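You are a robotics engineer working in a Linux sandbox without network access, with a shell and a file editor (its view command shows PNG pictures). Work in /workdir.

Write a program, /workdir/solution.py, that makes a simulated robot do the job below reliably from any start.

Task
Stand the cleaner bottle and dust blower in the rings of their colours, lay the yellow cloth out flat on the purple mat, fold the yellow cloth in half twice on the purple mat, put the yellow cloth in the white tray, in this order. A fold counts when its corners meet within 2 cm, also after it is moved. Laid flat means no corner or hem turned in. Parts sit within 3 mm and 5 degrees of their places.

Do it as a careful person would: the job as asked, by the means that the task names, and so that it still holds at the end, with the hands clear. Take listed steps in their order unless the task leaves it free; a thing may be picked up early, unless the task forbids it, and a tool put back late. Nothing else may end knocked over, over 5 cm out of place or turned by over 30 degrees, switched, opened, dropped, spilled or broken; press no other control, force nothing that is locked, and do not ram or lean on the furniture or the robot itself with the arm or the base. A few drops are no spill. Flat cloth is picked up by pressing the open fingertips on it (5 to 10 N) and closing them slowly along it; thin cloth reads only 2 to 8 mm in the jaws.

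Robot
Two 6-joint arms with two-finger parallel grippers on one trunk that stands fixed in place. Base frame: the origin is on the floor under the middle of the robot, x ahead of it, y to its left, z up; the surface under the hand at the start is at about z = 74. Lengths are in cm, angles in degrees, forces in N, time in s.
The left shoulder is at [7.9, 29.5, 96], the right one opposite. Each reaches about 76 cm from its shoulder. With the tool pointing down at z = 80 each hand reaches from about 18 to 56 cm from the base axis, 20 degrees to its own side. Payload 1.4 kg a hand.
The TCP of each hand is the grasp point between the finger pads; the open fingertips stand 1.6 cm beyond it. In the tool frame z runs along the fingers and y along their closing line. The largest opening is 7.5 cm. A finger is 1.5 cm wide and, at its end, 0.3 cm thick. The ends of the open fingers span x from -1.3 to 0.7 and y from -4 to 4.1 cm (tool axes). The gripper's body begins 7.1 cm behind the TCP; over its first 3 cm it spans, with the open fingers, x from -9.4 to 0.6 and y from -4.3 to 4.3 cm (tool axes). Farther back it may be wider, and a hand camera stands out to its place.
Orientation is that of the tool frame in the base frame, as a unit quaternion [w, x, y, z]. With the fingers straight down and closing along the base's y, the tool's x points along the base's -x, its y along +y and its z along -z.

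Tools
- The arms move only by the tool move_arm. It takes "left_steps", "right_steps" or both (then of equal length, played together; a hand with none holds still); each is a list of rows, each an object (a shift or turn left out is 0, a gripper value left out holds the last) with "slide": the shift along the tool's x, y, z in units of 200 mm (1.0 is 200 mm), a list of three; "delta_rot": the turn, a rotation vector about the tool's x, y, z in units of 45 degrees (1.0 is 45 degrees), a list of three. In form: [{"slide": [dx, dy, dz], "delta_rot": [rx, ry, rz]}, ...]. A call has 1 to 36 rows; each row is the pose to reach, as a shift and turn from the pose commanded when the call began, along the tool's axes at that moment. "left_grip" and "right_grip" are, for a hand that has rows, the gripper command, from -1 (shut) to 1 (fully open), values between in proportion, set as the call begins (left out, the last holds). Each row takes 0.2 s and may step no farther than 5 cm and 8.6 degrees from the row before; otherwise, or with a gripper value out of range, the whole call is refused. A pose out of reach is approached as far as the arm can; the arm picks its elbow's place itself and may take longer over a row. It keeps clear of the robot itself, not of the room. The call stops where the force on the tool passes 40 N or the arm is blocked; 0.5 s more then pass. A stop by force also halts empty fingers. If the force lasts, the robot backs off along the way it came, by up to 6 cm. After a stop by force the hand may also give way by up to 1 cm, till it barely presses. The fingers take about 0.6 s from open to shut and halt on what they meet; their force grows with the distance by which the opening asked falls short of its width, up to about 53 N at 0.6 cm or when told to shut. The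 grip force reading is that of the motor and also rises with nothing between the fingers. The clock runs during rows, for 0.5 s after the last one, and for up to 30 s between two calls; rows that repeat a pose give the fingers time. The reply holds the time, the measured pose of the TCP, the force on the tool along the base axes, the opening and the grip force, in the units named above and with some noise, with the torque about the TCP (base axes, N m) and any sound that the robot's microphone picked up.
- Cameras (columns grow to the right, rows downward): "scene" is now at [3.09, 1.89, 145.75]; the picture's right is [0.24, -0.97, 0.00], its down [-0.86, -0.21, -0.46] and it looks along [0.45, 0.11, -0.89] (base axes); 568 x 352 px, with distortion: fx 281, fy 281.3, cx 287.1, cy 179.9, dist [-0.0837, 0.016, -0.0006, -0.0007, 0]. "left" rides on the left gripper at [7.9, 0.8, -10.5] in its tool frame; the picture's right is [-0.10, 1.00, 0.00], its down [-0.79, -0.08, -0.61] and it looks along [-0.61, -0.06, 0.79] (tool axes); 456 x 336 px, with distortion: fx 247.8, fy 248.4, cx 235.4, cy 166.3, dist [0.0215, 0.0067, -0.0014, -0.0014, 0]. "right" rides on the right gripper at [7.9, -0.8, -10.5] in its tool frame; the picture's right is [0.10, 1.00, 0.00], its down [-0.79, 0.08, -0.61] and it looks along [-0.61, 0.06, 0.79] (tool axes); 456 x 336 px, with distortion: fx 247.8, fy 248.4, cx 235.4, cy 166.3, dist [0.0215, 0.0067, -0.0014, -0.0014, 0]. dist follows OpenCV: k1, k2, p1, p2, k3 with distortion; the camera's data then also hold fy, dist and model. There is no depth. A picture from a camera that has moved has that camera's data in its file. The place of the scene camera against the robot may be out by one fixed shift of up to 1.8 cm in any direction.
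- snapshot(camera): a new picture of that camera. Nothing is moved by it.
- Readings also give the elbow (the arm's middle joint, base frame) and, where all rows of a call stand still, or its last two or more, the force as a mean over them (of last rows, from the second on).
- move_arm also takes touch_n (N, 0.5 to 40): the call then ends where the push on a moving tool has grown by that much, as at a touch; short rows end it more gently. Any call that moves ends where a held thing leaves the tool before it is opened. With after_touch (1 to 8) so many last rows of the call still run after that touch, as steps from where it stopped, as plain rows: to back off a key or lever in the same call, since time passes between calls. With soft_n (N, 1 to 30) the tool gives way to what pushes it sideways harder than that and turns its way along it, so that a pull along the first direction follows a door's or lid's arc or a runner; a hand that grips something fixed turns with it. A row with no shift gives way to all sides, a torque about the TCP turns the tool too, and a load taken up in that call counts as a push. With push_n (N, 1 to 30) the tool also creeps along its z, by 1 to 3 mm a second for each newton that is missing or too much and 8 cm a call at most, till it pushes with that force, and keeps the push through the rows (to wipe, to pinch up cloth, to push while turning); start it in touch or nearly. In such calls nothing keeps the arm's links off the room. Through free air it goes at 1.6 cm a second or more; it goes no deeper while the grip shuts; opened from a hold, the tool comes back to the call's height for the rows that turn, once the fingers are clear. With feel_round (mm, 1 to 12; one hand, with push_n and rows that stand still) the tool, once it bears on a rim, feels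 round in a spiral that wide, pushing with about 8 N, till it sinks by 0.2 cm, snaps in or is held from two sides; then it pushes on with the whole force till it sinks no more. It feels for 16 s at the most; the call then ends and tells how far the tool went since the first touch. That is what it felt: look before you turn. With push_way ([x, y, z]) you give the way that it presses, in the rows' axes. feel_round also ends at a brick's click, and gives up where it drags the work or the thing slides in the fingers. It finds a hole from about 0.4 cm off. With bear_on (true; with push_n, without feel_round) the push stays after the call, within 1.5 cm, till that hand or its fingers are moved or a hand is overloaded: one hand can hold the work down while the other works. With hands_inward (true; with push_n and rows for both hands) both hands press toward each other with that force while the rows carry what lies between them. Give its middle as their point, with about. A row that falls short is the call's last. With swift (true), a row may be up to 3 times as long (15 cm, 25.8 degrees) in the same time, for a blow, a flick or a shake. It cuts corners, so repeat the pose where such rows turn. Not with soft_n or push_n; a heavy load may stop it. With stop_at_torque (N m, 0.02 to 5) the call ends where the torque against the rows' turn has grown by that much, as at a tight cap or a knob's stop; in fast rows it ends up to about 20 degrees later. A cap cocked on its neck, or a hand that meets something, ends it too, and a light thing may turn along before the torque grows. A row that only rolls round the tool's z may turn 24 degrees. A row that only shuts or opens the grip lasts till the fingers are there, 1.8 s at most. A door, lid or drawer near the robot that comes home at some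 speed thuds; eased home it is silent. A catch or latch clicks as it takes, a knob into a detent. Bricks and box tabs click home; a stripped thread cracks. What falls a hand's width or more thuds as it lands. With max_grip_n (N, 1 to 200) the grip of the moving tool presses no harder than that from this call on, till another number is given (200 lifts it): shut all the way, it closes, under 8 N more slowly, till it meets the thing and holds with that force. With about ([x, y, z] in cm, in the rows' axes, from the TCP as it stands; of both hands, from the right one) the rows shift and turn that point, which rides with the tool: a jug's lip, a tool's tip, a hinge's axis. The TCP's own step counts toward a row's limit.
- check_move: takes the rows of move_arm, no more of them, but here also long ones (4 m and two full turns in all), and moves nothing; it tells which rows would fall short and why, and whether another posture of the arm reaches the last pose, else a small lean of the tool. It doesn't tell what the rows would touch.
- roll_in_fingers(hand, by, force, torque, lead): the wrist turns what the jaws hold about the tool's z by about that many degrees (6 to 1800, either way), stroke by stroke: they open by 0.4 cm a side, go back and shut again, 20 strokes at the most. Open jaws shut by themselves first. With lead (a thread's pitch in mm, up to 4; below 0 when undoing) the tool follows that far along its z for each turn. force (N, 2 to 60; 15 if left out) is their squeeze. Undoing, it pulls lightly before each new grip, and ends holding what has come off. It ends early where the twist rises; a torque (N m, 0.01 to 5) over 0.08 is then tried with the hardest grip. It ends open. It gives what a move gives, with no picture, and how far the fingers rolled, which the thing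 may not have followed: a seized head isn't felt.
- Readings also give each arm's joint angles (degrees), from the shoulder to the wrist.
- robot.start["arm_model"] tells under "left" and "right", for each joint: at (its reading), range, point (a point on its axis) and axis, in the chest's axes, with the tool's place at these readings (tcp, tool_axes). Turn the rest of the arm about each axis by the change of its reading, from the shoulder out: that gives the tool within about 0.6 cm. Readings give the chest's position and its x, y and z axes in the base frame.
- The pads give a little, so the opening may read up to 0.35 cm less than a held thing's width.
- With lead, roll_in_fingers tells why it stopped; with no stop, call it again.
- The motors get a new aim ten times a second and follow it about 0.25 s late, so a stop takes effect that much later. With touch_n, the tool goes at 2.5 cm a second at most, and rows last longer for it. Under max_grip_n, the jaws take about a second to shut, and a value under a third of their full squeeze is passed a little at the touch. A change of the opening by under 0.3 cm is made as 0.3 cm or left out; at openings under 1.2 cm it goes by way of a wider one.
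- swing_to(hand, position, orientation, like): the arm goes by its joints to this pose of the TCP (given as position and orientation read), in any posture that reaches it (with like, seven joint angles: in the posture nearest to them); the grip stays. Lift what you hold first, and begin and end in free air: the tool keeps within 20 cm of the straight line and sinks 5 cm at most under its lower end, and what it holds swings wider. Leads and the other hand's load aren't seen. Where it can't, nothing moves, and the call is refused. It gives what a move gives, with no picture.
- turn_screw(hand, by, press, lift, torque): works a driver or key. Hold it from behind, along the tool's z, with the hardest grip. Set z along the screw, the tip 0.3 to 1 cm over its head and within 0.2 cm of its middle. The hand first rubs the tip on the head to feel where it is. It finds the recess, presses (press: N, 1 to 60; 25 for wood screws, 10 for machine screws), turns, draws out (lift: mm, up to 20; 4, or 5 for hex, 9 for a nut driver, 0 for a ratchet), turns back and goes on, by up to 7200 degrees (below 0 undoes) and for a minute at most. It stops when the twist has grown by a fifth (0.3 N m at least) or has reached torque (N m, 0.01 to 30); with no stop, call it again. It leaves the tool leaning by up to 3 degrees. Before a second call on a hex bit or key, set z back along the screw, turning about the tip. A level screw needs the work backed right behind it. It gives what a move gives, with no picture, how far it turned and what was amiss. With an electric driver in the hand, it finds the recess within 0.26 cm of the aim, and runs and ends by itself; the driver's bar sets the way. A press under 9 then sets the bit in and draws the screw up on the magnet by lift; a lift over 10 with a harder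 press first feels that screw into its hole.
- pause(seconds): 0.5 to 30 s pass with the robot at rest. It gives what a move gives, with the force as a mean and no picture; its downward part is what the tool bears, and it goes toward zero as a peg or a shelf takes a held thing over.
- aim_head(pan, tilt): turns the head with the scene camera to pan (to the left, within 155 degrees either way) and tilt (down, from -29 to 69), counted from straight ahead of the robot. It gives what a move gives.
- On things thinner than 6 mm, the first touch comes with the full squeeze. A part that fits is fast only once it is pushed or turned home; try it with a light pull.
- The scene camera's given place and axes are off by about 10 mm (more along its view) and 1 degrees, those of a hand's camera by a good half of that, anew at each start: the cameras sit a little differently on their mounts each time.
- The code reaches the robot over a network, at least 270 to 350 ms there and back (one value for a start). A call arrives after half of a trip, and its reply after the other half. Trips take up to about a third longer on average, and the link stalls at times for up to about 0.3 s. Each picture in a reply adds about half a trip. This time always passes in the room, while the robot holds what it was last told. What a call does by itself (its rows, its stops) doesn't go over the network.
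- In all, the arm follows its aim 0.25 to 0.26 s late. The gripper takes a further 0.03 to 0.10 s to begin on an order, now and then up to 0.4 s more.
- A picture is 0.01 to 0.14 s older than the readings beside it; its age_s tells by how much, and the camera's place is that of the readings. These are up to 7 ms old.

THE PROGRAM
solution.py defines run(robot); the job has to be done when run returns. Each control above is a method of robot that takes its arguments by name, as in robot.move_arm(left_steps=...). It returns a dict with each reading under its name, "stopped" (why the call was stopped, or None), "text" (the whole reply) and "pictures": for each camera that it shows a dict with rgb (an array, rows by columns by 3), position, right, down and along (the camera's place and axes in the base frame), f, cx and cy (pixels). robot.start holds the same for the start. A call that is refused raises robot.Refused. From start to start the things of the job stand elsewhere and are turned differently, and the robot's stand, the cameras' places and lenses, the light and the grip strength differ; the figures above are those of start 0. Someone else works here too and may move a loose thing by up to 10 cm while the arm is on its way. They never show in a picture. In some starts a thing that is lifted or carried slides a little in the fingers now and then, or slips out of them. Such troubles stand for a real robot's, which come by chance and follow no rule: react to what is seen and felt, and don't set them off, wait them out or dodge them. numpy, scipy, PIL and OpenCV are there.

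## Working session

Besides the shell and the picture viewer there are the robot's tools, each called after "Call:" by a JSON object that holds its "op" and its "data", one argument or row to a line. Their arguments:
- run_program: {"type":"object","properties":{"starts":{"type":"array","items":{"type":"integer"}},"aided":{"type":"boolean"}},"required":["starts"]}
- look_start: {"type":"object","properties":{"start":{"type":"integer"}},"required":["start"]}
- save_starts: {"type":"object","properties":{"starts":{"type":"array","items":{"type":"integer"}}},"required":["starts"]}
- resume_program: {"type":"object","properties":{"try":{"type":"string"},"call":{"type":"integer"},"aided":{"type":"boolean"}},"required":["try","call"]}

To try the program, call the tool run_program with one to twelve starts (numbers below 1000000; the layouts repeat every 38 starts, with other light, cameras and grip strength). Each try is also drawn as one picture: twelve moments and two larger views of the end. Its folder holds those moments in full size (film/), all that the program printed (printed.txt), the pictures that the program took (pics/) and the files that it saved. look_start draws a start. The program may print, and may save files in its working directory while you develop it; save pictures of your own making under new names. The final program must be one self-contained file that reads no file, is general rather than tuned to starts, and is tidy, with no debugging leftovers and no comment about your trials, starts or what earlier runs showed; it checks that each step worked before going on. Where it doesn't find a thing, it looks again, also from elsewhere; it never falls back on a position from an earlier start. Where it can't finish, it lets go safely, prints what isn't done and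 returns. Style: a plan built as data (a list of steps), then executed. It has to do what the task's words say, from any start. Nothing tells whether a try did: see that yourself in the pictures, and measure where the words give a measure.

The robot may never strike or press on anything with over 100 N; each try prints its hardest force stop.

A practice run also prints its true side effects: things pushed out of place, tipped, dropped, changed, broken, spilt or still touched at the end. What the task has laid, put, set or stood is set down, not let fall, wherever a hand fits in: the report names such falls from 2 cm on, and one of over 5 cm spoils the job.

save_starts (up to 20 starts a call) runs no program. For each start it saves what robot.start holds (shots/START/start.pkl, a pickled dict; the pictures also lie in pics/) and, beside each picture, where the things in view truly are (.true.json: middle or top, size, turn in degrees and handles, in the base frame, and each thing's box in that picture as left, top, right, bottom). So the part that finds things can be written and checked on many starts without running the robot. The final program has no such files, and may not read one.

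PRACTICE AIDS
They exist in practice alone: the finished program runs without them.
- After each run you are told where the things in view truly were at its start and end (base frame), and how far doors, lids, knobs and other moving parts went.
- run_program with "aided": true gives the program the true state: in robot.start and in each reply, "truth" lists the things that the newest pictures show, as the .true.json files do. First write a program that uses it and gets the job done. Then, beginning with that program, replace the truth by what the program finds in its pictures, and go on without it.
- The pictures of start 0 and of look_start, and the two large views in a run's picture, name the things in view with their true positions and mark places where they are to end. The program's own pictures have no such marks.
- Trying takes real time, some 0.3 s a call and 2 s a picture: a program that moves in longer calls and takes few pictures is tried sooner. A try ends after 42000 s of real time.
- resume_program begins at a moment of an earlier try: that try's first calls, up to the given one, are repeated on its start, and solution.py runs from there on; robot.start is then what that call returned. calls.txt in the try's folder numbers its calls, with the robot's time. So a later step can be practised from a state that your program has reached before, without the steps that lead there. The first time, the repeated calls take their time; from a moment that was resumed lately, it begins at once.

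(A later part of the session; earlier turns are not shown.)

```bash
cd /workdir && cat dev/x.py
```

```text
after(Draper, 'pinch', lambda s, r, hand, p, axes, *a, **k: dbg('pinched', hand, p, 'yaw %.0f lean %.0f' % (bearing(axes[:2, 1]) - 90, math.degrees(math.acos(-axes[2, 2]))), 'gap', s.arms[hand].gap, LOG[-1][2][hand + '_finger_force']))
after(Draper, 'press', lambda s, r, hand, p, *a, **k: dbg('pressed', hand, 'h %.2f' % s.height(hand), 'off', (s.arms[hand].pose[0] + TIP * s.arms[hand].pose[1][:, 2])[:2] - p[:2], s.arms[hand].force))
def resumed(robot, state):
    w = load_state(robot, state); WORK.extend([w, 1])
    for a in w.arms.values(): a.told = a.read; a.adrift = True
    d = Spreader(w); d.lay_out_bench()
    for h, a in w.arms.items():
        if a.gap < 1: d.held[h] = 4
    w.rig.move({h: a.goal for h, a in w.arms.items()})
    return w, d
def run_number(): return int(os.getcwd().split('/')[-1].split('_')[0])
def report(d, tag):
    w = d.worker; w.park(); TAG[0] = tag; sheet = Sheet(w.overview(), w.survey); dbg(tag, flat_text(d, sheet)); return sheet
def close_corner(d, h, tip, inward):
    s = d.sheet(h); return s.points[s.extreme(-inward, tip)]
def slide(d, spots, shift, force=5, opening=2.0, lean=None, step=1.0):
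    w = d.worker; way = bearing(shift)
    for h, p in spots.items():
        axes = facing(d.arms[h].bearing_to(p), 8 if lean is None else lean)
        w.travel(h, d.touching(p, axes, 5), opening=opening); d.press(h, p, axes, force)
    t0 = {h: w.tips(h)[0] for h in spots}
    w.rig.move({h: shifted(d.arms[h].goal, at(shift, 0)) for h in spots}, step=step, hold=1, **d.pressing(h, force))
    dbg('slid', {h: (w.tips(h)[0] - t0[h], d.arms[h].force) for h in spots})
    w.sweep({h: [shifted(w.tips(h), z * UP) for z in (1.5, 9)] for h in spots})
def corner_c(d, h, c, n, inward, depth, inset, opening, lean=5):
    "n: from the held hem into the cloth; inward: along the held hem"
    w = d.worker
    for k in range(3):
        axes = facing(bearing(inward), lean)
        w.travel(h, d.touching(c + depth * n + inset * inward, axes, 7), opening=opening, hold=1)
        c2 = close_corner(d, h, c, unit(n + inward)); dbg('close', c2 - c); c = c2
        try:
            d.pinch(h, c + depth * n + inset * inward, axes); peek('held', h); return inset
        except Setback:
            dbg('empty', opening); peek('empty', h); d.held.pop(h); w.rig.grip([h], 4); opening += .8; depth += .4; inset += .3
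    raise Setback('no pinch')
def approach(d, h, p, axes, opening, back=13):
    pos, _ = d.touching(p, axes, 0)
    if not d.worker.travel(h, (pos - back * axes[:, 2], axes), opening=opening, hold=1): raise Setback('approach')
def lean_for(d, h, p, yaw, prefer):
    o = [(min(d.worker.margin(h, [d.touching(p, facing(yaw, l), z) for z in (0, 6)]), 2) - .02 * abs(l - prefer), l) for l in range(-24, 46, 3)]
    return max(o)[1]
def hem_middle(d, h, a, b, height=.2):
    s = Sheet(d.survey.look(h), d.survey, height); u = unit(b - a); n = left_of(u)
    a2, b2 = s.points[s.extreme(unit(-u - n), a)], s.points[s.extreme(unit(u - n), b)]
    m = (a2 + b2) / 2; near = s.sure & (np.abs((s.points - m) @ u) < 2) & (np.abs((s.points - m) @ n) < 4)
    dbg('hem', h, a, b, 'close', a2 - a, b2 - b, 'len %.1f' % length(a2 - b2))
    return m + n * np.median((s.points[near] - m) @ n)
class Pair:
    def __init__(s, d, taut=.4):
        s.d = d; s.t = {h: d.worker.tips(h) for h in HANDS}; s.mid = np.mean([t[0][:2] for t in s.t.values()], 0)
        s.line = unit(s.t['left'][0][:2] - s.t['right'][0][:2]); s.span = d.apart() + taut
    def go(s, stations, **k):
        ways = {h: [(at(xy + sg * (s.span + ds) / 2 * heading(bearing(s.line) + rot), s.d.worker.table + z), turn([0, 0, rot]) @ turn(at(s.line * tilt, 0)) @ s.t[h][1]) for xy, z, rot, tilt, ds in stations] for h, sg in SIGN.items()}
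        s.d.carry(ways, **k)
def pinch_both(d, pts, axes, force):
    w = d.worker
    for h in pts: d.held[h] = d.arms[h].gap
    for z, st in ((2.2, 2), (.6, .8)): w.rig.move({h: d.touching(pts[h], axes[h], z) for h in pts}, step=st, exact=True)
    for _ in range(4):
        b = {h: d.height(h) for h in pts}
        w.rig.move({h: d.arms[h].goal for h in pts}, hold=3, **d.pressing('left', force))
        if all(b[h] - d.height(h) < .3 for h in pts): break
    dbg('pressed both', [(round(d.height(h), 2), w.tips(h)[0][:2] - pts[h], d.arms[h].force) for h in pts]); C0 = corners_now(d)
    w.rig.move({h: d.arms[h].goal for h in pts}, hold=7, opening=0, **d.pressing('left', force))
    dbg('closed', [d.arms[h].gap for h in pts], 'moved', ' '.join('(%.1f %.1f)' % tuple(v[:2]) for v in corners_now(d) - C0))
    d.carry({h: [(at(w.tips(h)[0], w.table + 1.5), axes[h])] for h in pts}, step=1)
def fold(d, hems, leans, inset, opening, sense, rot, end, force=6, tilt=25, height=.2, drag=24, lag=0, twist=0):
    "sense: +1 lays away from the robot, -1 toward it"
    w = d.worker; axes = {}; pts = {}
    for h, (a, b) in hems.items():
        n = left_of(unit(b - a)); p = (a + b) / 2 + inset[h] * n; axes[h] = facing(bearing(n) + twist * SIGN[h], leans[h])
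        approach(d, h, p, axes[h], opening, 14); pts[h] = hem_middle(d, h, a, b, height) + inset[h] * n
        dbg('slack', h, d.arms[h].slack(d.touching(p, axes[h], 0)))
    pinch_both(d, pts, axes, force); peek('held', 'left'); peek('held', 'right')
    pr = Pair(d); way = heading(bearing(pr.line) + rot - 90 * sense); t = tilt * sense
    start = end - drag * way
    pr.go([(pr.mid, 10, 0, 0, 0), ((pr.mid + start) / 2, 20, rot / 4, 0, 0), (start, 20, rot, 0, 0)], hold=3); peek('hang')
    pr.go([(start + way, 16, rot, t * .5, 0), (start + 14 * way, 4, rot, t, 0), (end - way, 1.8, rot, t, 0), (end, 1.0, rot, t, -.4)], step=2); peek('laid')
    w.rig.grip(HANDS, 2.2); d.held.clear()
    w.sweep({h: [shifted(w.tips(h), v) for v in (at(1.5 * way, .7), at(3 * way, 9))] for h in HANDS})
    return way
def smooth_release(d, way, far=6, force=5):
    w = d.worker; line = unit(w.tips('left')[0][:2] - w.tips('right')[0][:2])
    w.sweep({h: [(at(w.tips(h)[0], w.table + .3), w.tips(h)[1])] for h in HANDS}, step=.6, exact=True)
    w.rig.move({h: d.arms[h].goal for h in HANDS}, hold=3, **d.pressing('left', force))
    w.rig.move({h: shifted(d.arms[h].goal, at(far * way + .5 * SIGN[h] * line, 0)) for h in HANDS}, step=.8, hold=1, opening=max(d.held.values()), **d.pressing('left', force)); d.held.clear()
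    w.sweep({h: [shifted(w.tips(h), z * UP) for z in (1.5, 9)] for h in HANDS})
def corner_gaps(robot):
    C = np.array(truth(robot, 'cloth')['own_corners']); return [round(float(length(C[i] - C[j])), 1) for i in range(4) for j in range(i)]
def single(d, h, p, axes, opening, way, end, hang=20, drag=26, tilt=30, start=None):
    w = d.worker
    d.pinch(h, p, axes); peek('held', h)
    start = end - drag * way if start is None else start
    def tp(xy, z, t=0): return at(xy, w.table + z), turn(at(-left_of(way) * t, 0)) @ axes
    d.carry({h: [tp(p, 10), tp((p + start) / 2, hang), tp(start, hang)]}, hold=3); peek('hang'); peek('hang', 'right')
    d.carry({h: [tp(start + way, hang - 4, tilt / 2), tp(start + 15 * way, 4, tilt), tp(end - way, 2, tilt), tp(end, 1.2, tilt)]}, step=2); peek('laid', 'right')
    w.rig.grip([h], 3); d.held.clear()
    w.sweep({h: [shifted(w.tips(h), v) for v in (at(1.5 * way, .7), at(3 * way, 9))]})
def watch_from(d, p, yaw, dist=30, lean=25, h='right'):
    axes = facing(yaw, lean); ray = axes @ np.array([-.4, 0, .92])
    cam = at(p, d.worker.table + 6) - dist * ray
    d.worker.travel(h, d.worker.reaching(h, (cam - axes @ np.array([7.9, 0, -12.1]), axes)), opening=7.5)
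def closeup(d, tag, h='left'):
    sheet = Sheet(d.worker.overview(), d.survey); c = sheet.points.mean(0)
    yaw = d.arms[h].bearing_to(c); approach(d, h, c, facing(yaw, 15), 7.5, 11); peek(tag, h)
def corners_now(d):
    peek('c'); return np.array(truth(d.rig.robot, 'cloth')['own_corners'])
def probe(d, h, p, axes, opening, force, reopen=True, tag=''):
    w = d.worker; arm = d.arms[h]
    w.travel(h, d.touching(p, axes, 4), opening=opening, hold=1); C0 = corners_now(d)
    d.press(h, p, axes, force)
    w.rig.move({h: arm.goal}, hold=7, opening=0, **d.pressing(h, force)); g1 = arm.gap; C1 = corners_now(d)
    w.sweep({h: [shifted(w.tips(h), 2 * UP)]}, step=1); peek('probe', h)
    dbg('PROBE', tag, p, 'open', opening, 'force', force, 'gap', g1, arm.gap, LOG[-2][2][h + '_finger_force'], 'moved', ' '.join('(%.1f %.1f)' % tuple(v[:2]) for v in C1 - C0))
    if reopen:
        d.press(h, p, axes, force); w.rig.move({h: arm.goal}, hold=7, opening=opening, **d.pressing(h, force))
        w.sweep({h: [shifted(w.tips(h), z * UP) for z in (1.5, 5)]})
        dbg('   net', ' '.join('(%.1f %.1f)' % tuple(v[:2]) for v in corners_now(d) - C0))
def rel(d, h, C, n):
    "corners as (along n, along left of n, height) from the fingertips"
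    t = d.arms[h].pose[0] + TIP * d.arms[h].pose[1][:, 2]; C = own(C)
    return ' '.join('(%.1f %.1f %.1f)' % ((c[:2] - t[:2]) @ n, (c[:2] - t[:2]) @ left_of(n), c[2]) if length(c[:2] - t[:2]) < 12 else '-' for c in C)
def edge(d, h, e, n, yaw, opening, out, force, lean=10, tilt=0, lift=5, restore=True, tag='edge'):
    w = d.worker; arm = d.arms[h]; p = np.array(e) + (opening / 2 - out) * n
    axes = turn(at(left_of(n) * tilt, 0)) @ facing(yaw, lean)
    w.travel(h, d.touching(p, axes, 4), opening=opening, hold=1)
    d.press(h, p, axes, force); peek(tag + '0', h); C0 = corners_now(d); dbg(tag, 'open', opening, 'out', out, 'force', force, 'tilt', tilt, 'before', rel(d, h, C0, n))
    w.rig.move({h: arm.goal}, hold=7, opening=0, **d.pressing(h, force)); peek(tag + '1', h); dbg('   closed', arm.gap, rel(d, h, corners_now(d), n))
    w.sweep({h: [shifted(w.tips(h), lift * UP)]}, step=1); peek(tag + '2', h); dbg('   lifted', arm.gap, rel(d, h, corners_now(d), n))
    if restore:
        d.press(h, p, axes, force); w.rig.move({h: arm.goal}, hold=7, opening=opening, **d.pressing(h, force))
        w.sweep({h: [shifted(w.tips(h), z * UP) for z in (1.5, 5)]}); peek(tag + '3', h)
        dbg('   net', ' '.join('(%.1f %.1f)' % tuple(v[:2]) for v in corners_now(d) - C0))
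def gaps_text(robot):
    C = own(truth(robot, 'cloth')['own_corners']); return 'max %.1f  ' % max(length(a - b) for a in C for b in C) + ' '.join('(%.1f %.1f %.1f)' % tuple(c) for c in C - at(C.mean(0), 0))
def fold2_mid(d, opening=4.2, out=.7, force=6, lean=30, tilt=8, lay=1, roll=20):
    w = d.worker; sheet = report(d, 'before'); P = sheet.points[sheet.four(w.survey.mat_yaw)]; C = own(corners_now(d))[:, :2]
    u = unit(P[2] + P[3] - P[0] - P[1]); n = -left_of(u)
    def snap(m, nn):
        near = (np.abs((sheet.points - m) @ u) < 1.5) & (np.abs((sheet.points - m) @ nn) < 4); return m + nn * np.median((sheet.points[near] - m) @ nn)
    E = {'right': (snap((P[0] + P[3]) / 2, n), n), 'left': (snap(C.mean(0), -n), -n)}; dbg('edges', E, P)
    axes = {h: facing(bearing(-SIGN[h] * u), lean) for h in HANDS}; pts = {h: e + (opening / 2 - out) * nn for h, (e, nn) in E.items()}
    w.travel('right', d.touching(pts['right'], axes['right'], 4), opening=opening, hold=1); d.pinch('right', pts['right'], axes['right']); peek('held', 'right')
    w.sweep({'right': [(w.tips('right')[0] + at(1.5 * n, 0), turn(at(-u * tilt, 0)) @ axes['right'])]})
    w.travel('left', d.touching(pts['left'], axes['left'], 4), opening=opening, hold=1); peek('hover', 'left')
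    s = d.sheet('left'); e = E['left'][0]; near = s.sure & (np.abs((s.points - e) @ u) < 1.5) & (np.abs((s.points - e) @ n) < 4)
    if near.sum() > 2: sh = np.median((s.points[near] - e) @ n); dbg('edge shift', sh); pts['left'] = pts['left'] + sh * n
    d.pinch('left', pts['left'], axes['left']); peek('held', 'left')
    span = length(E['left'][0] - E['right'][0]) - 2 * (opening - out) + 1.5; dbg('apart', d.apart(), 'span', span)
    mid = (w.tips('left')[0] + w.tips('right')[0])[:2] / 2; line = unit((w.tips('left')[0] - w.tips('right')[0])[:2]); way = left_of(line) * lay
    def go(st, **k): d.carry({h: [(at(mid + s * way + SIGN[h] * line * (span + ds) / 2, w.table + z), turn(at(left_of(way) * r, 0)) @ turn(at(left_of(line) * SIGN[h] * 12, 0)) @ axes[h]) for s, z, ds, r in st] for h in HANDS}, **k)
    go([(0, 5, 0, 0), (-2, 14, 0, 0), (-9, 20, 0, 0)], hold=3); peek('hang'); peek('hang', 'left'); peek('hang', 'right'); dbg([a.force for a in d.arms.values()])
    go([(-8, 16, 0, 0), (5, 4, 0, 0), (12, 2.2, 0, 0), (13, 1.4, 0, 0)], step=2); peek('laid', 'left'); peek('laid', 'right'); peek('laid'); dbg('GAPS', gaps_text(d.rig.robot))
    w.rig.grip(HANDS, 2.5); d.held.clear()
    w.sweep({h: [shifted(w.tips(h), v) for v in (at(1.5 * way, 1), at(2 * way, 9))] for h in HANDS}); peek('freed', 'left'); peek('freed', 'right')
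    report(d, 'fold2'); dbg('GAPS', gaps_text(d.rig.robot)); closeup(d, 'packet')
def grab(d, h, c, n, side, opening, out, inset, axes, force=6):
    "edge pinch near corner c; n: from the pinched edge into the cloth; side: along this edge, away from the corner"
    w = d.worker
    w.travel(h, d.touching(c + (opening / 2 - out) * n + inset * side, axes, 6), opening=opening, hold=1)
    try:
        s = d.sheet(h); c2 = s.points[s.extreme(-unit(n + side), c)]
        near = s.sure & (np.abs((s.points - c2) @ side - inset) < 1) & (np.abs((s.points - c2) @ n) < 3)
        if near.sum() > 2: c2 = c2 + n * np.median((s.points[near] - c2) @ n)
        dbg('close', h, c2 - c); c = c2
    except Setback: dbg('no close look')
    d.pinch(h, c + (opening / 2 - out) * n + inset * side, axes); peek('held', h); dbg('   held', rel(d, h, corners_now(d), n))
def drape(d, axes, hem, fwd, line, span, L, reach, tilt=0, lateral=0):
    "hem: where the free hem is to lie; fwd: from there to the spine; line: from the right hand to the left"
    w = d.worker
    def go(st, **k): d.carry({h: [(at(xy + SIGN[h] * line * (span + ds) / 2, w.table + z), turn(at(left_of(line) * SIGN[h] * tilt, 0)) @ axes[h]) for xy, z, ds in st] for h in HANDS}, **k)
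    mid = (w.tips('left')[0] + w.tips('right')[0])[:2] / 2
    go([(mid + 3 * fwd, 12, -.3), (hem, 28, 0), (hem - 5 * fwd, L + 3.5, 0)], hold=4); peek('hang'); peek('hang', 'left')
    go([(hem - 2 * fwd, L - 1, 0), (hem + 23 * fwd, 15, 0)], hold=1); peek('half'); peek('half', 'left'); peek('half', 'right')
    C = own(truth(w.rig.robot, 'cloth')['own_corners']); low = C[C[:, 2] < 5][:, :2]
    T = {h: low[(low - low.mean(0)) @ line * SIGN[h] > 0].mean(0) for h in HANDS}; dbg('targets', T)
    m = (T['left'] + T['right']) / 2; line = unit(T['left'] - T['right']); fwd = left_of(line) * np.sign(left_of(line) @ fwd)
    go([(m + 17 * fwd, 16, 0), (m + (reach + 2) * fwd, 3.5, 0), (m + reach * fwd, 1.6, 0)], step=1.8, hold=1); peek('laid', 'left'); peek('laid', 'right'); peek('laid')
    return fwd, line
def free(d, shifts, opening, height=.8, force=None):
    w = d.worker
    w.sweep({h: [(at(w.tips(h)[0], w.table + height), w.tips(h)[1])] for h in HANDS}, step=.5, exact=True, hold=1)
    opts = d.pressing('left', force) if force else {}
    if force: w.rig.move({h: d.arms[h].goal for h in HANDS}, hold=3, **opts)
< truncated lines 186-277 >
...t) * n - SIGN[h] * inset * u for h, c in (('left', P[3]), ('right', P[0]))}
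    for h in HANDS: w.travel(h, d.touching(pts[h], axes[h], 4), opening=opening)
    pinch_two(d, pts, axes); mid, line, span = pair_now(d); span += .2
    axes = {h: facing(bearing(-SIGN[h] * u), 20) for h in HANDS}
    pair_go(d, [(mid, line, span, lift, axes)], step=2); peek('pull'); peek('pull', 'left'); peek('pull', 'right')
    C = own(corners_now(d))[:, :2]; far = C[(C - mid) @ n > 12]; far = far[np.argsort(far @ u)]
    land(d, far.mean(0), unit(far[1] - far[0]), span, reach, axes, axes)
def fold_b(d, twist=45, lift=10, opening=4, out=.5, reach=2.2, give=0, spread=1.5, z=1.4, sweep=5, back=0):
    w = d.worker; sheet = report(d, 'before'); P = sheet.points[sheet.four(w.survey.mat_yaw)]; u = unit(P[2] + P[3] - P[0] - P[1]); n = -left_of(u)
    yaws = {h: bearing(n) - SIGN[h] * twist for h in HANDS}; inward = {h: heading(yaws[h] - 90) for h in HANDS}
    C = own(corners_now(d))[:, :2]; L = C[(C - C.mean(0)) @ u > 0]; dbg('corners', P, L)
    tip = {'left': (L @ n).mean() * n + (L @ u).max() * u, 'right': (P[3] @ n) * n + (P[3] @ u + .3) * u - .3 * n}
    pts = {h: tip[h] + (opening / 2 - out) * inward[h] - SIGN[h] * n * 1.6 * (1 - twist / 45) for h in HANDS}
    axes = postures(d, pts, yaws, 0, {'left': 15, 'right': 35})
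    for h in HANDS[::-1]: w.travel(h, d.touching(pts[h], axes[h], 4), opening=opening)
    peek('hover', 'left'); peek('hover', 'right')
    pinch_two(d, pts, axes, give=give); mid, line, span = pair_now(d); dbg('span', span, rel(d, 'left', corners_now(d), -u))
    pair_go(d, [(mid + back * u, line, span, lift, axes)], step=2); peek('pull'); peek('pull', 'left'); peek('pull', 'right')
    s = d.sheet(); C = own(corners_now(d))[:, :2]; far = C[(C - mid) @ u < -12].mean(0)
    line = heading(bearing(line)); m = far - line * ((tip['left'] - tip['right']) @ line) / 2
    end = postures(d, {h: m + reach * u + SIGN[h] * line * span / 2 for h in HANDS}, yaws, z, {'left': 15, 'right': 35}, (-30, -20, -10, 0, 10), line)
    land(d, m, line, span, reach, axes, end, z=z, sweep=sweep, spread=spread)
def heights_text(d): return str([round(float(d.height(h)), 2) for h in HANDS])
def pressing_for(d, hands, force): return {'push_n': force, 'push_way': unit(np.mean([d.arms[h].told[1].T @ -UP for h in hands], 0)).tolist()}
def settle(d, hands, force):
    for _ in range(4):
        b = {h: d.height(h) for h in hands}
        d.rig.move({h: d.arms[h].goal for h in hands}, hold=3, **pressing_for(d, hands, force))
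        if all(b[h] - d.height(h) < .25 for h in hands): break
def rise(d, hands, z=7): d.worker.sweep({h: [shifted(d.worker.tips(h), v * UP) for v in (1.5, z)] for h in hands})
def pat_sweep(d, spots, way, stack=.5, force=3, opening=3):
    "the back finger is brought over each spot and pressed down"
    w = d.worker; w.rig.grip(list(spots), opening); d.held.clear()
    w.sweep({h: [(at(p + (opening / 2 - 1) * way, w.table + stack + .6), w.tips(h)[1]), (at(p + opening / 2 * way, w.table + stack + .3), w.tips(h)[1])] for h, p in spots.items()}, step=.8, exact=True)
    for h in spots: peek('swept', h)
    settle(d, list(spots), force); dbg('pat', heights_text(d))
    for h in spots: peek('pat', h)
    rise(d, list(spots))
    for h in spots: peek('freed', h)
def anchored_spread(d, spots, way, back=5.2, tilt=4, force=3, wide=6.2, axes=None):
    "spots: the hem's place"
    w = d.worker; hands = list(spots)
    axes = {h: turn(at(-left_of(way) * tilt, 0)) @ (axes or {})[h] if axes else turn(at(-left_of(way) * tilt, 0)) @ w.tips(h)[1] for h in hands}
    w.sweep({h: [(at(p - back * way, w.table + 4.5), axes[h])] for h, p in spots.items()}, opening=1.2, hold=1)
    w.sweep({h: [(at(p - back * way, w.table + 1.2), axes[h])] for h, p in spots.items()}, step=1, exact=True)
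    settle(d, hands, force); dbg('anchor', heights_text(d))
    for h in hands: peek('anchor', h)
    for gap in np.linspace(1.2, wide, 5)[1:]:
        w.rig.move({h: shifted(d.arms[h].goal, at(way * (wide - 1.2) / 8, 0)) for h in hands}, opening=gap, **pressing_for(d, hands, force))
    dbg('spread', heights_text(d), [((w.tips(h)[0][:2] - spots[h]) @ way).round(2) for h in hands])
    for h in hands: peek('spread', h)
    rise(d, hands)
    for h in hands: peek('freed', h)
def fold_mu(d, h='left', from_open=.5, opening=4, out=.6, reach=3., lift=11, z=1.8):
    w = d.worker; sheet = report(d, 'before'); P = sheet.points[sheet.four(w.survey.mat_yaw)]; u = unit(P[2] + P[3] - P[0] - P[1]); n = -left_of(u)
    C = own(corners_now(d))[:, :2]; L = C[(C - C.mean(0)) @ u > 0]; off = from_open * 17
    p = L.mean(0) - off * n - (opening / 2 - out) * u; axes = facing(bearing(n), 25)
    w.travel(h, d.touching(p, axes, 4), opening=opening); d.press(h, p, axes); peek('pressed', h)
    w.rig.move({h: d.arms[h].goal}, hold=7, opening=0, **d.pressing(h)); d.held[h] = opening
    dbg('closed', d.arms[h].gap, 'moved', ' '.join('(%.1f %.1f)' % tuple(v[:2]) for v in own(corners_now(d))[:, :2] - C))
    w.travel('right', (at([40, -33], w.table + 9), facing(85, 48)), opening=7.5)
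    d.carry({h: [(at(p, w.table + 1.5), axes), (at(p, w.table + lift), axes)]}); peek('pull', h); peek('pull', 'right')
    C = own(corners_now(d))[:, :2]; far = C[(C - p) @ u < -12].mean(0); end = far - off * n + reach * u; axes = facing(bearing(n), 38)
    d.carry({h: [(at(end + 14.5 * u, w.table + 13), axes)]}, step=2); peek('apex', h); peek('apex', 'right')
    d.carry({h: [(at(end + 2 * u, w.table + z + 2.1), axes), (at(end, w.table + z), axes)]}, step=1.6, hold=1); peek('laid', h); peek('laid', 'right'); peek('laid')
    pat_sweep(d, {h: end - (reach - .7) * u}, -u, stack=1.0); peek('freed', 'right')
def corner_text(d):
    corners_now(d); return gaps_text(d.rig.robot)
def to_tray(d, opening=5, out=.8, share=.5, anchored=False, hang=21, roll=0):
    w = d.worker; h = 'left'; sheet = report(d, 'before'); P = sheet.points[sheet.four(w.survey.mat_yaw)]; dbg('packet', P, gaps_text(d.rig.robot))
    n = unit(P[2] - P[3]); u = left_of(n); p = P[3] + share * (P[2] - P[3]) - (opening / 2 - out) * u; axes = facing(bearing(n), 10)
    w.travel('right', (at([38, -26], w.table + 9), facing(80, 48)), opening=7.5)
    w.travel(h, d.touching(p, axes, 5), opening=opening); d.press(h, p, axes); peek('pressed', h)
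    if anchored:
        gaps = np.linspace(opening, 1.6, 4)
        for gap in gaps[1:]: w.rig.move({h: shifted(d.arms[h].goal, at(-u * (gaps[0] - gaps[1]) / 2, 0))}, opening=gap, **d.pressing(h))
    w.rig.move({h: d.arms[h].goal}, hold=7, opening=0, **d.pressing(h)); d.held[h] = opening
    dbg('closed', d.arms[h].gap, corner_text(d)); peek('closed', h); peek('closed', 'right')
    d.carry({h: [(at(p, w.table + 2), axes), (at(p - 3 * u, w.table + 12), axes), (at(p - 3 * u, w.table + hang), axes)]}, step=1.8, hold=2); dbg('hang', corner_text(d)); peek('hang', h); peek('hang', 'right')
    T = lambda y, z, r=0: (w.in_tray((CLOTH_SPOT[0], y), z), turn([0, 0, w.tray[1]]) @ turn([-r, 0, 0]) @ facing(0, 10))
    d.carry({h: [T(-9, hang + 1)]}, step=2.2, hold=3); peek('over', h)
    d.carry({h: [T(-7.5, 15, roll / 2), T(2, 6, roll), T(7, 2.6, roll), T(7.5, 1.8, roll)]}, step=1.5, hold=1); dbg('laid', corner_text(d)); peek('laid', h)
    w.rig.grip([h], 3.5); d.held.clear(); peek('open', h); rise(d, [h], 10); peek('freed', h)
    w.park(); dbg('GAPS', corner_text(d))
    c = w.in_tray(CLOTH_SPOT)[:2]; approach(d, h, c, facing(d.arms[h].bearing_to(c), 15), 7.5, 13); peek('packet', h)
def to_tray2(d, along=4.5, diagonal=False, opening=4.5, out=.8, hang=None, lean=25, turn_by=0):
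    w = d.worker; h = 'left'; sheet = report(d, 'before'); P = sheet.points[sheet.four(w.survey.mat_yaw)]; C = own(corners_now(d))[:, :2]; dbg('packet', P, gaps_text(d.rig.robot))
    ex = unit(P[2] - P[3]); ey = left_of(ex); mid = P.mean(0); tip = (C @ ex).max() * ex + (C @ ey).min() * ey; mid = tip + 8.6 * (ey - ex)
    n = unit(ey - ex) if diagonal else ey; e = tip + .4 * n if diagonal else tip - along * ex
    p = e + (opening / 2 - out) * n; axes = facing(bearing(n) - 90, lean); L = (24.3 if diagonal else 17.2 + .25 * abs(along - 8.6) ** 1.5) - 1.5
    w.travel('right', (at([36, -30], w.table + 9), facing(60, 48)), opening=7.5)
    w.travel(h, d.touching(p, axes, 5), opening=opening); d.press(h, p, axes); peek('pressed', h)
    w.rig.move({h: d.arms[h].goal}, hold=7, opening=0, **d.pressing(h)); d.held[h] = opening
    dbg('closed', d.arms[h].gap, corner_text(d)); peek('closed', h); peek('closed', 'right')
    d.carry({h: [(at(p, w.table + 2), axes), (at(p + 3 * n, w.table + 12), axes), (at(p + 5 * n, w.table + L + 4.5), axes)]}, step=1.8, hold=2); dbg('hang', d.arms[h].gap, corner_text(d)); peek('hang', h); peek('hang', 'right')
    R = turn([0, 0, w.tray[1] + turn_by - bearing(ex)]); end = w.in_tray(CLOTH_SPOT)[:2] + R[:2, :2] @ (p - mid); n = R[:2, :2] @ n; axes = R @ axes
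    T = lambda s, z: (at(end + s * n, w.table + z), axes)
    d.carry({h: [T(L + .5, L + 4.5)]}, step=2.2, hold=3); peek('over', h)
    d.carry({h: [T(L - 1, L - 1), T(5, 6), T(.5, 2.6), T(0, 1.6)]}, step=1.5, hold=1); dbg('laid', corner_text(d)); peek('laid', h)
    settle(d, [h], 3); w.rig.move({h: d.arms[h].goal}, hold=5, opening=opening, **d.pressing(h, 3)); d.held.clear(); peek('open', h); rise(d, [h], 10); peek('freed', h)
    w.park(); dbg('GAPS', corner_text(d), truth(w.rig.robot, 'cloth'))
    c = w.in_tray(CLOTH_SPOT)[:2]; approach(d, h, c, facing(d.arms[h].bearing_to(c), 15), 7.5, 13); peek('packet', h)
def to_tray3(d, opening=5, out=.8, anchored=False, hang=False, high=8):
    w = d.worker; h = 'left'; sheet = report(d, 'before'); P = sheet.points[sheet.four(w.survey.mat_yaw)]
    n = unit(P[2] - P[3]); u = left_of(n); p = (P[3] + P[2]) / 2 - (opening / 2 - out) * u; axes = facing(bearing(n), 10)
    w.travel('right', (at([38, -22], w.table + 9), facing(80, 48)), opening=7.5)
    w.travel(h, d.touching(p, axes, 5), opening=opening); d.press(h, p, axes); peek('pressed', h)
    if anchored:
        gaps = np.linspace(opening, 1.6, 4)
        for gap in gaps[1:]: w.rig.move({h: shifted(d.arms[h].goal, at(-u * (gaps[0] - gaps[1]) / 2, 0))}, opening=gap, **d.pressing(h))
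    w.rig.move({h: d.arms[h].goal}, hold=7, opening=0, **d.pressing(h)); d.held[h] = opening
    dbg('closed', d.arms[h].gap, corner_text(d)); peek('closed', h)
    T = lambda y, z, r=0: (w.in_tray((CLOTH_SPOT[0], y), z), turn([0, 0, w.tray[1]]) @ turn([-r, 0, 0]) @ facing(0, 10))
    if hang:
        d.carry({h: [(at(p, w.table + 2), axes), (at(p - 3 * u, w.table + 12), axes), (at(p - 3 * u, w.table + 21), axes)]}, step=1.8, hold=2); dbg('hang', corner_text(d))
        d.carry({h: [T(-25, 21), T(-23, 15), T(-16, high)]}, step=1.8)
    else: d.carry({h: [(at(p + u, w.table + 2), axes), T(-22, high - 2), T(-16, high)]}, step=1.5)
    dbg('before rim', corner_text(d)); peek('rim', 'right')
    d.carry({h: [T(-3, high)]}, step=1.5); dbg('on rim', corner_text(d)); peek('rim', 'right'); peek('rim', h)
    d.carry({h: [T(3, 5), T(8.5, 2.6), T(9.3, 1.8)]}, step=1.5, hold=1); dbg('laid', corner_text(d)); peek('laid', h)
    w.rig.grip([h], 3); d.held.clear(); peek('open', h); rise(d, [h], 10); peek('freed', h)
    w.park(); dbg('GAPS', corner_text(d))
    c = w.in_tray(CLOTH_SPOT)[:2]; approach(d, h, c, facing(d.arms[h].bearing_to(c), 15), 7.5, 13); peek('packet', h)
def flip_trials(d, inset, trials, h='left', opening=4, out=.6):
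    w = d.worker; sheet = report(d, 'before'); P = sheet.points[sheet.four(w.survey.mat_yaw)]; u = unit(P[2] + P[3] - P[0] - P[1]); n = -left_of(u)
    C = own(corners_now(d))[:, :2]; L = C[(C - C.mean(0)) @ u > 0]
    p = L.mean(0) - inset * n - (opening / 2 - out) * u; axes = facing(bearing(n), 25)
    w.travel(h, d.touching(p, axes, 4), opening=opening); d.press(h, p, axes)
    w.rig.move({h: d.arms[h].goal}, hold=7, opening=0, **d.pressing(h)); d.held[h] = opening
    w.travel('right', (at([40, -33], w.table + 12), facing(85, 40)), opening=7.5)
    d.carry({h: [(at(p, w.table + 1.5), axes), (at(p, w.table + 11), axes)]}); axes = facing(bearing(n), 38)
    for k, (apex, step, roll, pitch) in enumerate(trials):
        C = own(corners_now(d))[:, :2]; far = C[np.argsort(C @ u)[:2]].mean(0); end = far - inset * n + 2.5 * u
        T = lambda s, z, r=0, q=0: (at(end + s * u, w.table + z), turn(at(n * r, 0)) @ turn(at(u * q, 0)) @ axes)
        if k: d.carry({h: [T(14, 13), T(27, 6), T(30.2, 2)]}, hold=2); peek('back', 'right')
        d.carry({h: [T(24, .8 * apex, 0, pitch), T(14.5, apex, roll, pitch), T(7, .7 * apex, roll, pitch), T(2, 3.9), T(0, 1.8)]}, step=step, hold=1)
        dbg('trial', inset, (apex, step, roll, pitch), corner_text(d)); peek('laid', 'right'); peek('laid', h)
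def flip_trials(d, inset, trials, h='left', opening=4, out=.6):
    w = d.worker; sheet = report(d, 'before'); P = sheet.points[sheet.four(w.survey.mat_yaw)]; u = unit(P[2] + P[3] - P[0] - P[1]); n = -left_of(u)
    C = own(corners_now(d))[:, :2]; L = C[(C - C.mean(0)) @ u > 0]
    p = L.mean(0) - inset * n - (opening / 2 - out) * u; axes = facing(bearing(n), 15)
    w.travel(h, d.touching(p, axes, 4), opening=opening); d.press(h, p, axes)
    w.rig.move({h: d.arms[h].goal}, hold=7, opening=0, **d.pressing(h)); d.held[h] = opening
    w.travel('right', (at([40, -28], w.table + 12), facing(85, 40)), opening=7.5)
    d.carry({h: [(at(p, w.table + 1.5), axes), (at(p + 13 * u - 2 * n, w.table + 6), axes)]})
    for k, (roll, lean) in enumerate(trials):
        C = own(corners_now(d))[:, :2]; far = C[np.argsort(C @ u)[:2]].mean(0); end = far - inset * n + 2.5 * u
        T = lambda s, z, r=0, q=15: (at(end + s * u, w.table + z), turn(at(n * r, 0)) @ facing(bearing(n), q))
        if k: d.carry({h: [T(14, 13), T(27, 6), T(30.2, 2)]}, hold=2); peek('back', h)
        d.carry({h: [T(24, 10), T(14.5, 12.5, roll, lean), T(7, 9, roll, lean), T(2, 3.9, roll, lean), T(0, 1.8, roll, lean)]}, step=2.5, hold=1)
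        dbg('trial', inset, (roll, lean), 'pitched %.0f' % length(turn_of(w.tips(h)[1].T @ T(0, 0, roll, lean)[1])), corner_text(d)); peek('laid', 'right'); peek('laid', h)
def brush(d, heights, opening, way=-120, h='right'):
    w = d.worker; sheet = report(d, 'before'); P = sheet.points[sheet.four(w.survey.mat_yaw)]
    w.travel('left', (at([40, 22], w.table + 10), facing(-90, 40)), opening=7.5); peek('b0', 'left')
    v = heading(way); axes = facing(way + 180, 10); c = P[0] + (P[1] - P[0]) * .08
    for z in heights:
        w.travel(h, d.touching(c - 13 * v, axes, 5), opening=opening); peek('hover', h)
        w.sweep({h: [(at(c - s * v, w.table + zz), axes) for s, zz in ((13, z + .5), (10, z), (4, z))]}, step=1.2, exact=True); peek('mid', 'left'); dbg(d.height(h))
        w.sweep({h: [(at(c - s * v, w.table + zz), axes) for s, zz in ((-2, z), (-3, 6))]}, step=1.2); peek('end', 'left'); dbg('brushed', z, corner_text(d))
    w.park(); closeup(d, 'packet')
```

```bash
cd /workdir && sed -n 186,280p dev/x.py
```

```text
    dbg('heights', [round(d.height(h), 2) for h in HANDS]); peek('down')
    w.rig.move({h: shifted(d.arms[h].goal, at(shifts[h], 0)) for h in HANDS}, step=.8, hold=2, opening=opening, **opts); d.held.clear()
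    peek('open', 'left'); peek('open', 'right'); peek('open')
    w.sweep({h: [shifted(w.tips(h), z * UP) for z in (1.5, 7)] for h in HANDS}); peek('freed', 'left'); peek('freed', 'right'); peek('freed')
def drape1(d, opening=4, out=.5, inset=1.5, reach=3.2):
    w = d.worker; sheet = report(d, 'before'); P = sheet.points[sheet.four(w.survey.mat_yaw)]; u = unit(P[3] - P[0]); n = -left_of(u)
    axes = {h: facing(bearing(-SIGN[h] * u), 8) for h in HANDS}
    for h, c in (('left', P[3]), ('right', P[0])): grab(d, h, c, n, -SIGN[h] * u, opening, out, inset, axes[h])
    axes = {h: facing(w.survey.mat_yaw - 90 * SIGN[h], 8) for h in HANDS}
    fwd, line = drape(d, axes, d.spot(31, 0), heading(w.survey.mat_yaw), heading(w.survey.mat_yaw + 90), SIDE - 2 * inset, SIDE - opening + out, reach)
    return fwd, line
def drape2(d, opening=4, out=.6, inset=1.5, lean=33):
    w = d.worker; sheet = report(d, 'before'); P = sheet.points[sheet.four(w.survey.mat_yaw)]; u = unit(P[2] + P[3] - P[0] - P[1]); n = -left_of(u)
    axes = {h: facing(bearing(-SIGN[h] * u), lean) for h in HANDS}
    grab(d, 'right', P[3], n, -u, opening, out, inset, axes['right'])
    w.sweep({'right': [(w.tips('right')[0] + at(1.5 * n, 0), turn(at(-u * 8, 0)) @ axes['right'])]})
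    grab(d, 'left', P[2], -n, -u, opening, out, inset, axes['left'])
    span = SIDE / 2 - 2 * (opening - out) + 1; dbg('apart', d.apart(), span)
    return drape(d, axes, d.spot(40, 6), -u, n, span, SIDE - inset, inset, 12)
def flip(d, axes, span, reach, roll=0, tilt=0, opening=3, z=1.1, apex=.42, sweep=6):
    w = d.worker; peek('pre'); C = own(truth(w.rig.robot, 'cloth')['own_corners'])[:, :2]
    mid = (w.tips('left')[0] + w.tips('right')[0])[:2] / 2; line = unit((w.tips('left')[0] - w.tips('right')[0])[:2])
    far = C[length(C - mid) > 24]
    if span > 20:
        T = {h: far[(far - far.mean(0)) @ line * SIGN[h] > 0].mean(0) for h in HANDS}; m = (T['left'] + T['right']) / 2; line2 = unit(T['left'] - T['right'])
    else:
        line2 = unit(d.P[1] - d.P[0]); m = far.mean(0) - line2 * (SIDE / 4 - .2); dbg('target', m, line2)
    way = left_of(line2) * np.sign(left_of(line2) @ (m - mid)); end = m - reach * way; L = length(end - mid)
    def go(st, **k): d.carry({h: [(at(mid + s * (end - mid) + SIGN[h] * unit(line + s * (line2 - line)) * span / 2, w.table + zz), turn(at(left_of(way) * roll * r, 0)) @ turn(at(left_of(line) * SIGN[h] * tilt, 0)) @ axes[h]) for s, zz, r in st] for h in HANDS}, **k)
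    go([(.06, 3, 0), (.5, apex * L, .6)], step=2); peek('apex'); peek('apex', 'left')
    go([(.93, 3.2, 1), (1, z, 1)], step=1.6, hold=1); peek('laid', 'left'); peek('laid', 'right'); dbg('heights', [round(d.height(h), 2) for h in HANDS]); peek('laid')
    w.rig.grip(HANDS, opening); d.held.clear(); peek('open', 'left'); peek('open', 'right'); peek('open')
    w.sweep({h: [shifted(w.tips(h), v) for v in (at(sweep * way, 0), at((sweep + 1) * way, 7))] for h in HANDS}, step=1.2); peek('freed', 'left'); peek('freed', 'right')
def flip1(d, opening=4, out=.5, inset=1.6, reach=3.0, roll=30):
    w = d.worker; sheet = report(d, 'before'); P = sheet.points[sheet.four(w.survey.mat_yaw)]; u = unit(P[3] - P[0]); n = -left_of(u)
    axes = {h: facing(bearing(-SIGN[h] * u), 8) for h in HANDS}; C = own(corners_now(d))[:, :2]
    pts = {h: C[length(C - c).argmin()] + (opening / 2 - out) * n - SIGN[h] * inset * u for h, c in (('left', P[3]), ('right', P[0]))}
    for h in HANDS: w.travel(h, d.touching(pts[h], axes[h], 4), opening=opening)
    pinch_both(d, pts, axes, 6); peek('held', 'left'); peek('held', 'right')
    axes = {h: facing(bearing(-SIGN[h] * u), 20) for h in HANDS}
    dbg('apart', d.apart()); flip(d, axes, d.apart() + .2, reach, roll)
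def flip2(d, opening=4, out=.6, inset=1.2, lean=33):
    w = d.worker; sheet = report(d, 'before'); d.P = P = sheet.points[sheet.four(w.survey.mat_yaw)]; u = unit(P[2] + P[3] - P[0] - P[1]); n = -left_of(u)
    axes = {h: facing(bearing(-SIGN[h] * u), lean) for h in HANDS}
    w.travel('right', d.touching(P[3] + (opening / 2 - out) * n - inset * u, axes['right'], 4), opening=opening)
    d.pinch('right', P[3] + (opening / 2 - out) * n - inset * u, axes['right']); peek('held', 'right')
    w.sweep({'right': [(w.tips('right')[0], turn(at(-u * 12, 0)) @ axes['right'])]})
    C = own(corners_now(d))[:2, :2]; c = (C @ n).max() * n + (C @ u).min() * u
    grab(d, 'left', c, -n, -u, opening, out, inset, axes['left'])
    dbg('apart', d.apart()); flip(d, axes, d.apart(), 1.2, 0, 10, z=1.4, sweep=4)
def postures(d, points, yaws, height, leans, rolls=(0,), line=(1, 0)):
    options = {h: [] for h in HANDS}
    for h in HANDS:
        for lean in (-20, -10, 0, 10, 20, 30, 36, 42):
            for roll in rolls:
                axes = turn(at(line, 0) * roll) @ facing(yaws[h], lean); pose = d.touching(points[h], axes, height)
                options[h].append((min(d.worker.margin(h, [pose]), 1.5) - .005 * abs(lean - leans[h]) - .015 * abs(roll), axes, d.arms[h].balls(pose), (lean, roll)))
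        options[h] = sorted(options[h], key=lambda o: -o[0])[:16]
    m, a, b = max(((a[0] + b[0] + .4 * min(room_between(a[2], b[2]), 6.5), a, b) for a in options['left'] for b in options['right']), key=lambda o: o[0])
    dbg('postures', a[3], b[3], '%.1f %.1f room %.1f' % (a[0], b[0], room_between(a[2], b[2])))
    return {'left': a[1], 'right': b[1]}
def both_pressing(d, force=6):
    return {'push_n': force, 'push_way': unit(np.mean([a.told[1].T @ -UP for a in d.arms.values()], 0)).tolist()}
def pinch_two(d, pts, axes, force=6, give=0):
    w = d.worker
    for h in pts: d.held[h] = d.arms[h].gap
    for z, st in ((2.4, 2), (.8, .8)): w.rig.move({h: d.touching(pts[h], axes[h], z) for h in pts}, step=st, exact=True)
    for _ in range(4):
        b = {h: d.height(h) for h in pts}
        w.rig.move({h: d.arms[h].goal for h in pts}, hold=3, **both_pressing(d, force))
        if all(b[h] - d.height(h) < .3 for h in pts): break
    dbg('pressed both', [(round(d.height(h), 2), w.tips(h)[0][:2] - pts[h], d.arms[h].force) for h in pts]); C0 = corners_now(d); peek('pressed', 'left'); peek('pressed', 'right')
    line = at(unit(pts['left'] - pts['right']), 0)
    w.rig.move({h: shifted(d.arms[h].goal, -SIGN[h] * give * line) for h in pts}, step=max(give / 6, .1), hold=7 if not give else 2, opening=0, **both_pressing(d, force))
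    dbg('closed', [d.arms[h].gap for h in pts], 'moved', ' '.join('(%.1f %.1f)' % tuple(v[:2]) for v in corners_now(d) - C0))
    d.carry({h: [(at(w.tips(h)[0], w.table + 1.5), axes[h])] for h in pts}, step=1); peek('held', 'left'); peek('held', 'right')
def pair_go(d, stations, **k):
    "station: middle, line (right to left), span, height, axes"
    d.carry({h: [(at(m + SIGN[h] * line * span / 2, d.worker.table + z), axes[h]) for m, line, span, z, axes in stations] for h in HANDS}, **k)
def pair_now(d):
    l, r = (d.worker.tips(h)[0][:2] for h in HANDS); return (l + r) / 2, unit(l - r), length(l - r)
def land(d, m, line, span, reach, axes0, axes1, z=1.1, opening=3, sweep=6, spread=0, apex=12.5):
    w = d.worker; mid, line0, _ = pair_now(d); way = left_of(line) * np.sign(left_of(line) @ (m - mid)); end = m - reach * way
    blend = lambda s: {h: between((0, axes0[h]), (0, axes1[h]), s)[1] for h in HANDS}
    pair_go(d, [(end - 14.5 * way, line, span, apex, blend(.6))], step=2); peek('apex'); peek('apex', 'left')
    pair_go(d, [(end - 2 * way, line, span, z + 2.1, axes1), (end, line, span, z, axes1)], step=1.6, hold=1); peek('laid', 'left'); peek('laid', 'right'); dbg('heights', [round(d.height(h), 2) for h in HANDS]); peek('laid')
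    w.rig.grip(HANDS, opening); d.held.clear(); peek('open', 'left'); peek('open', 'right'); peek('open')
    w.sweep({h: [shifted(w.tips(h), at(v * way + SIGN[h] * spread * line, zz)) for v, zz in ((sweep, 0), (sweep + 1, 7))] for h in HANDS}, step=1.2); peek('freed', 'left'); peek('freed', 'right')
def fold_a(d, lift=14, opening=4, out=.5, inset=1.6, reach=3.0):
    w = d.worker; sheet = report(d, 'before'); P = sheet.points[sheet.four(w.survey.mat_yaw)]; u = unit(P[3] - P[0]); n = -left_of(u)
    axes = {h: facing(bearing(-SIGN[h] * u), 8) for h in HANDS}; C = own(corners_now(d))[:, :2]; dbg('vision', [P[i] - C[length(C - P[i]).argmin()] for i in range(4)])
    pts = {h: c + (opening / 2 - out) * n - SIGN[h] * inset * u for h, c in (('left', P[3]), ('right', P[0]))}
    for h in HANDS: w.travel(h, d.touching(pts[h], axes[h], 4), opening=opening)
    pinch_two(d, pts, axes); mid, line, span = pair_now(d); span += .2
    axes = {h: facing(bearing(-SIGN[h] * u), 20) for h in HANDS}
```

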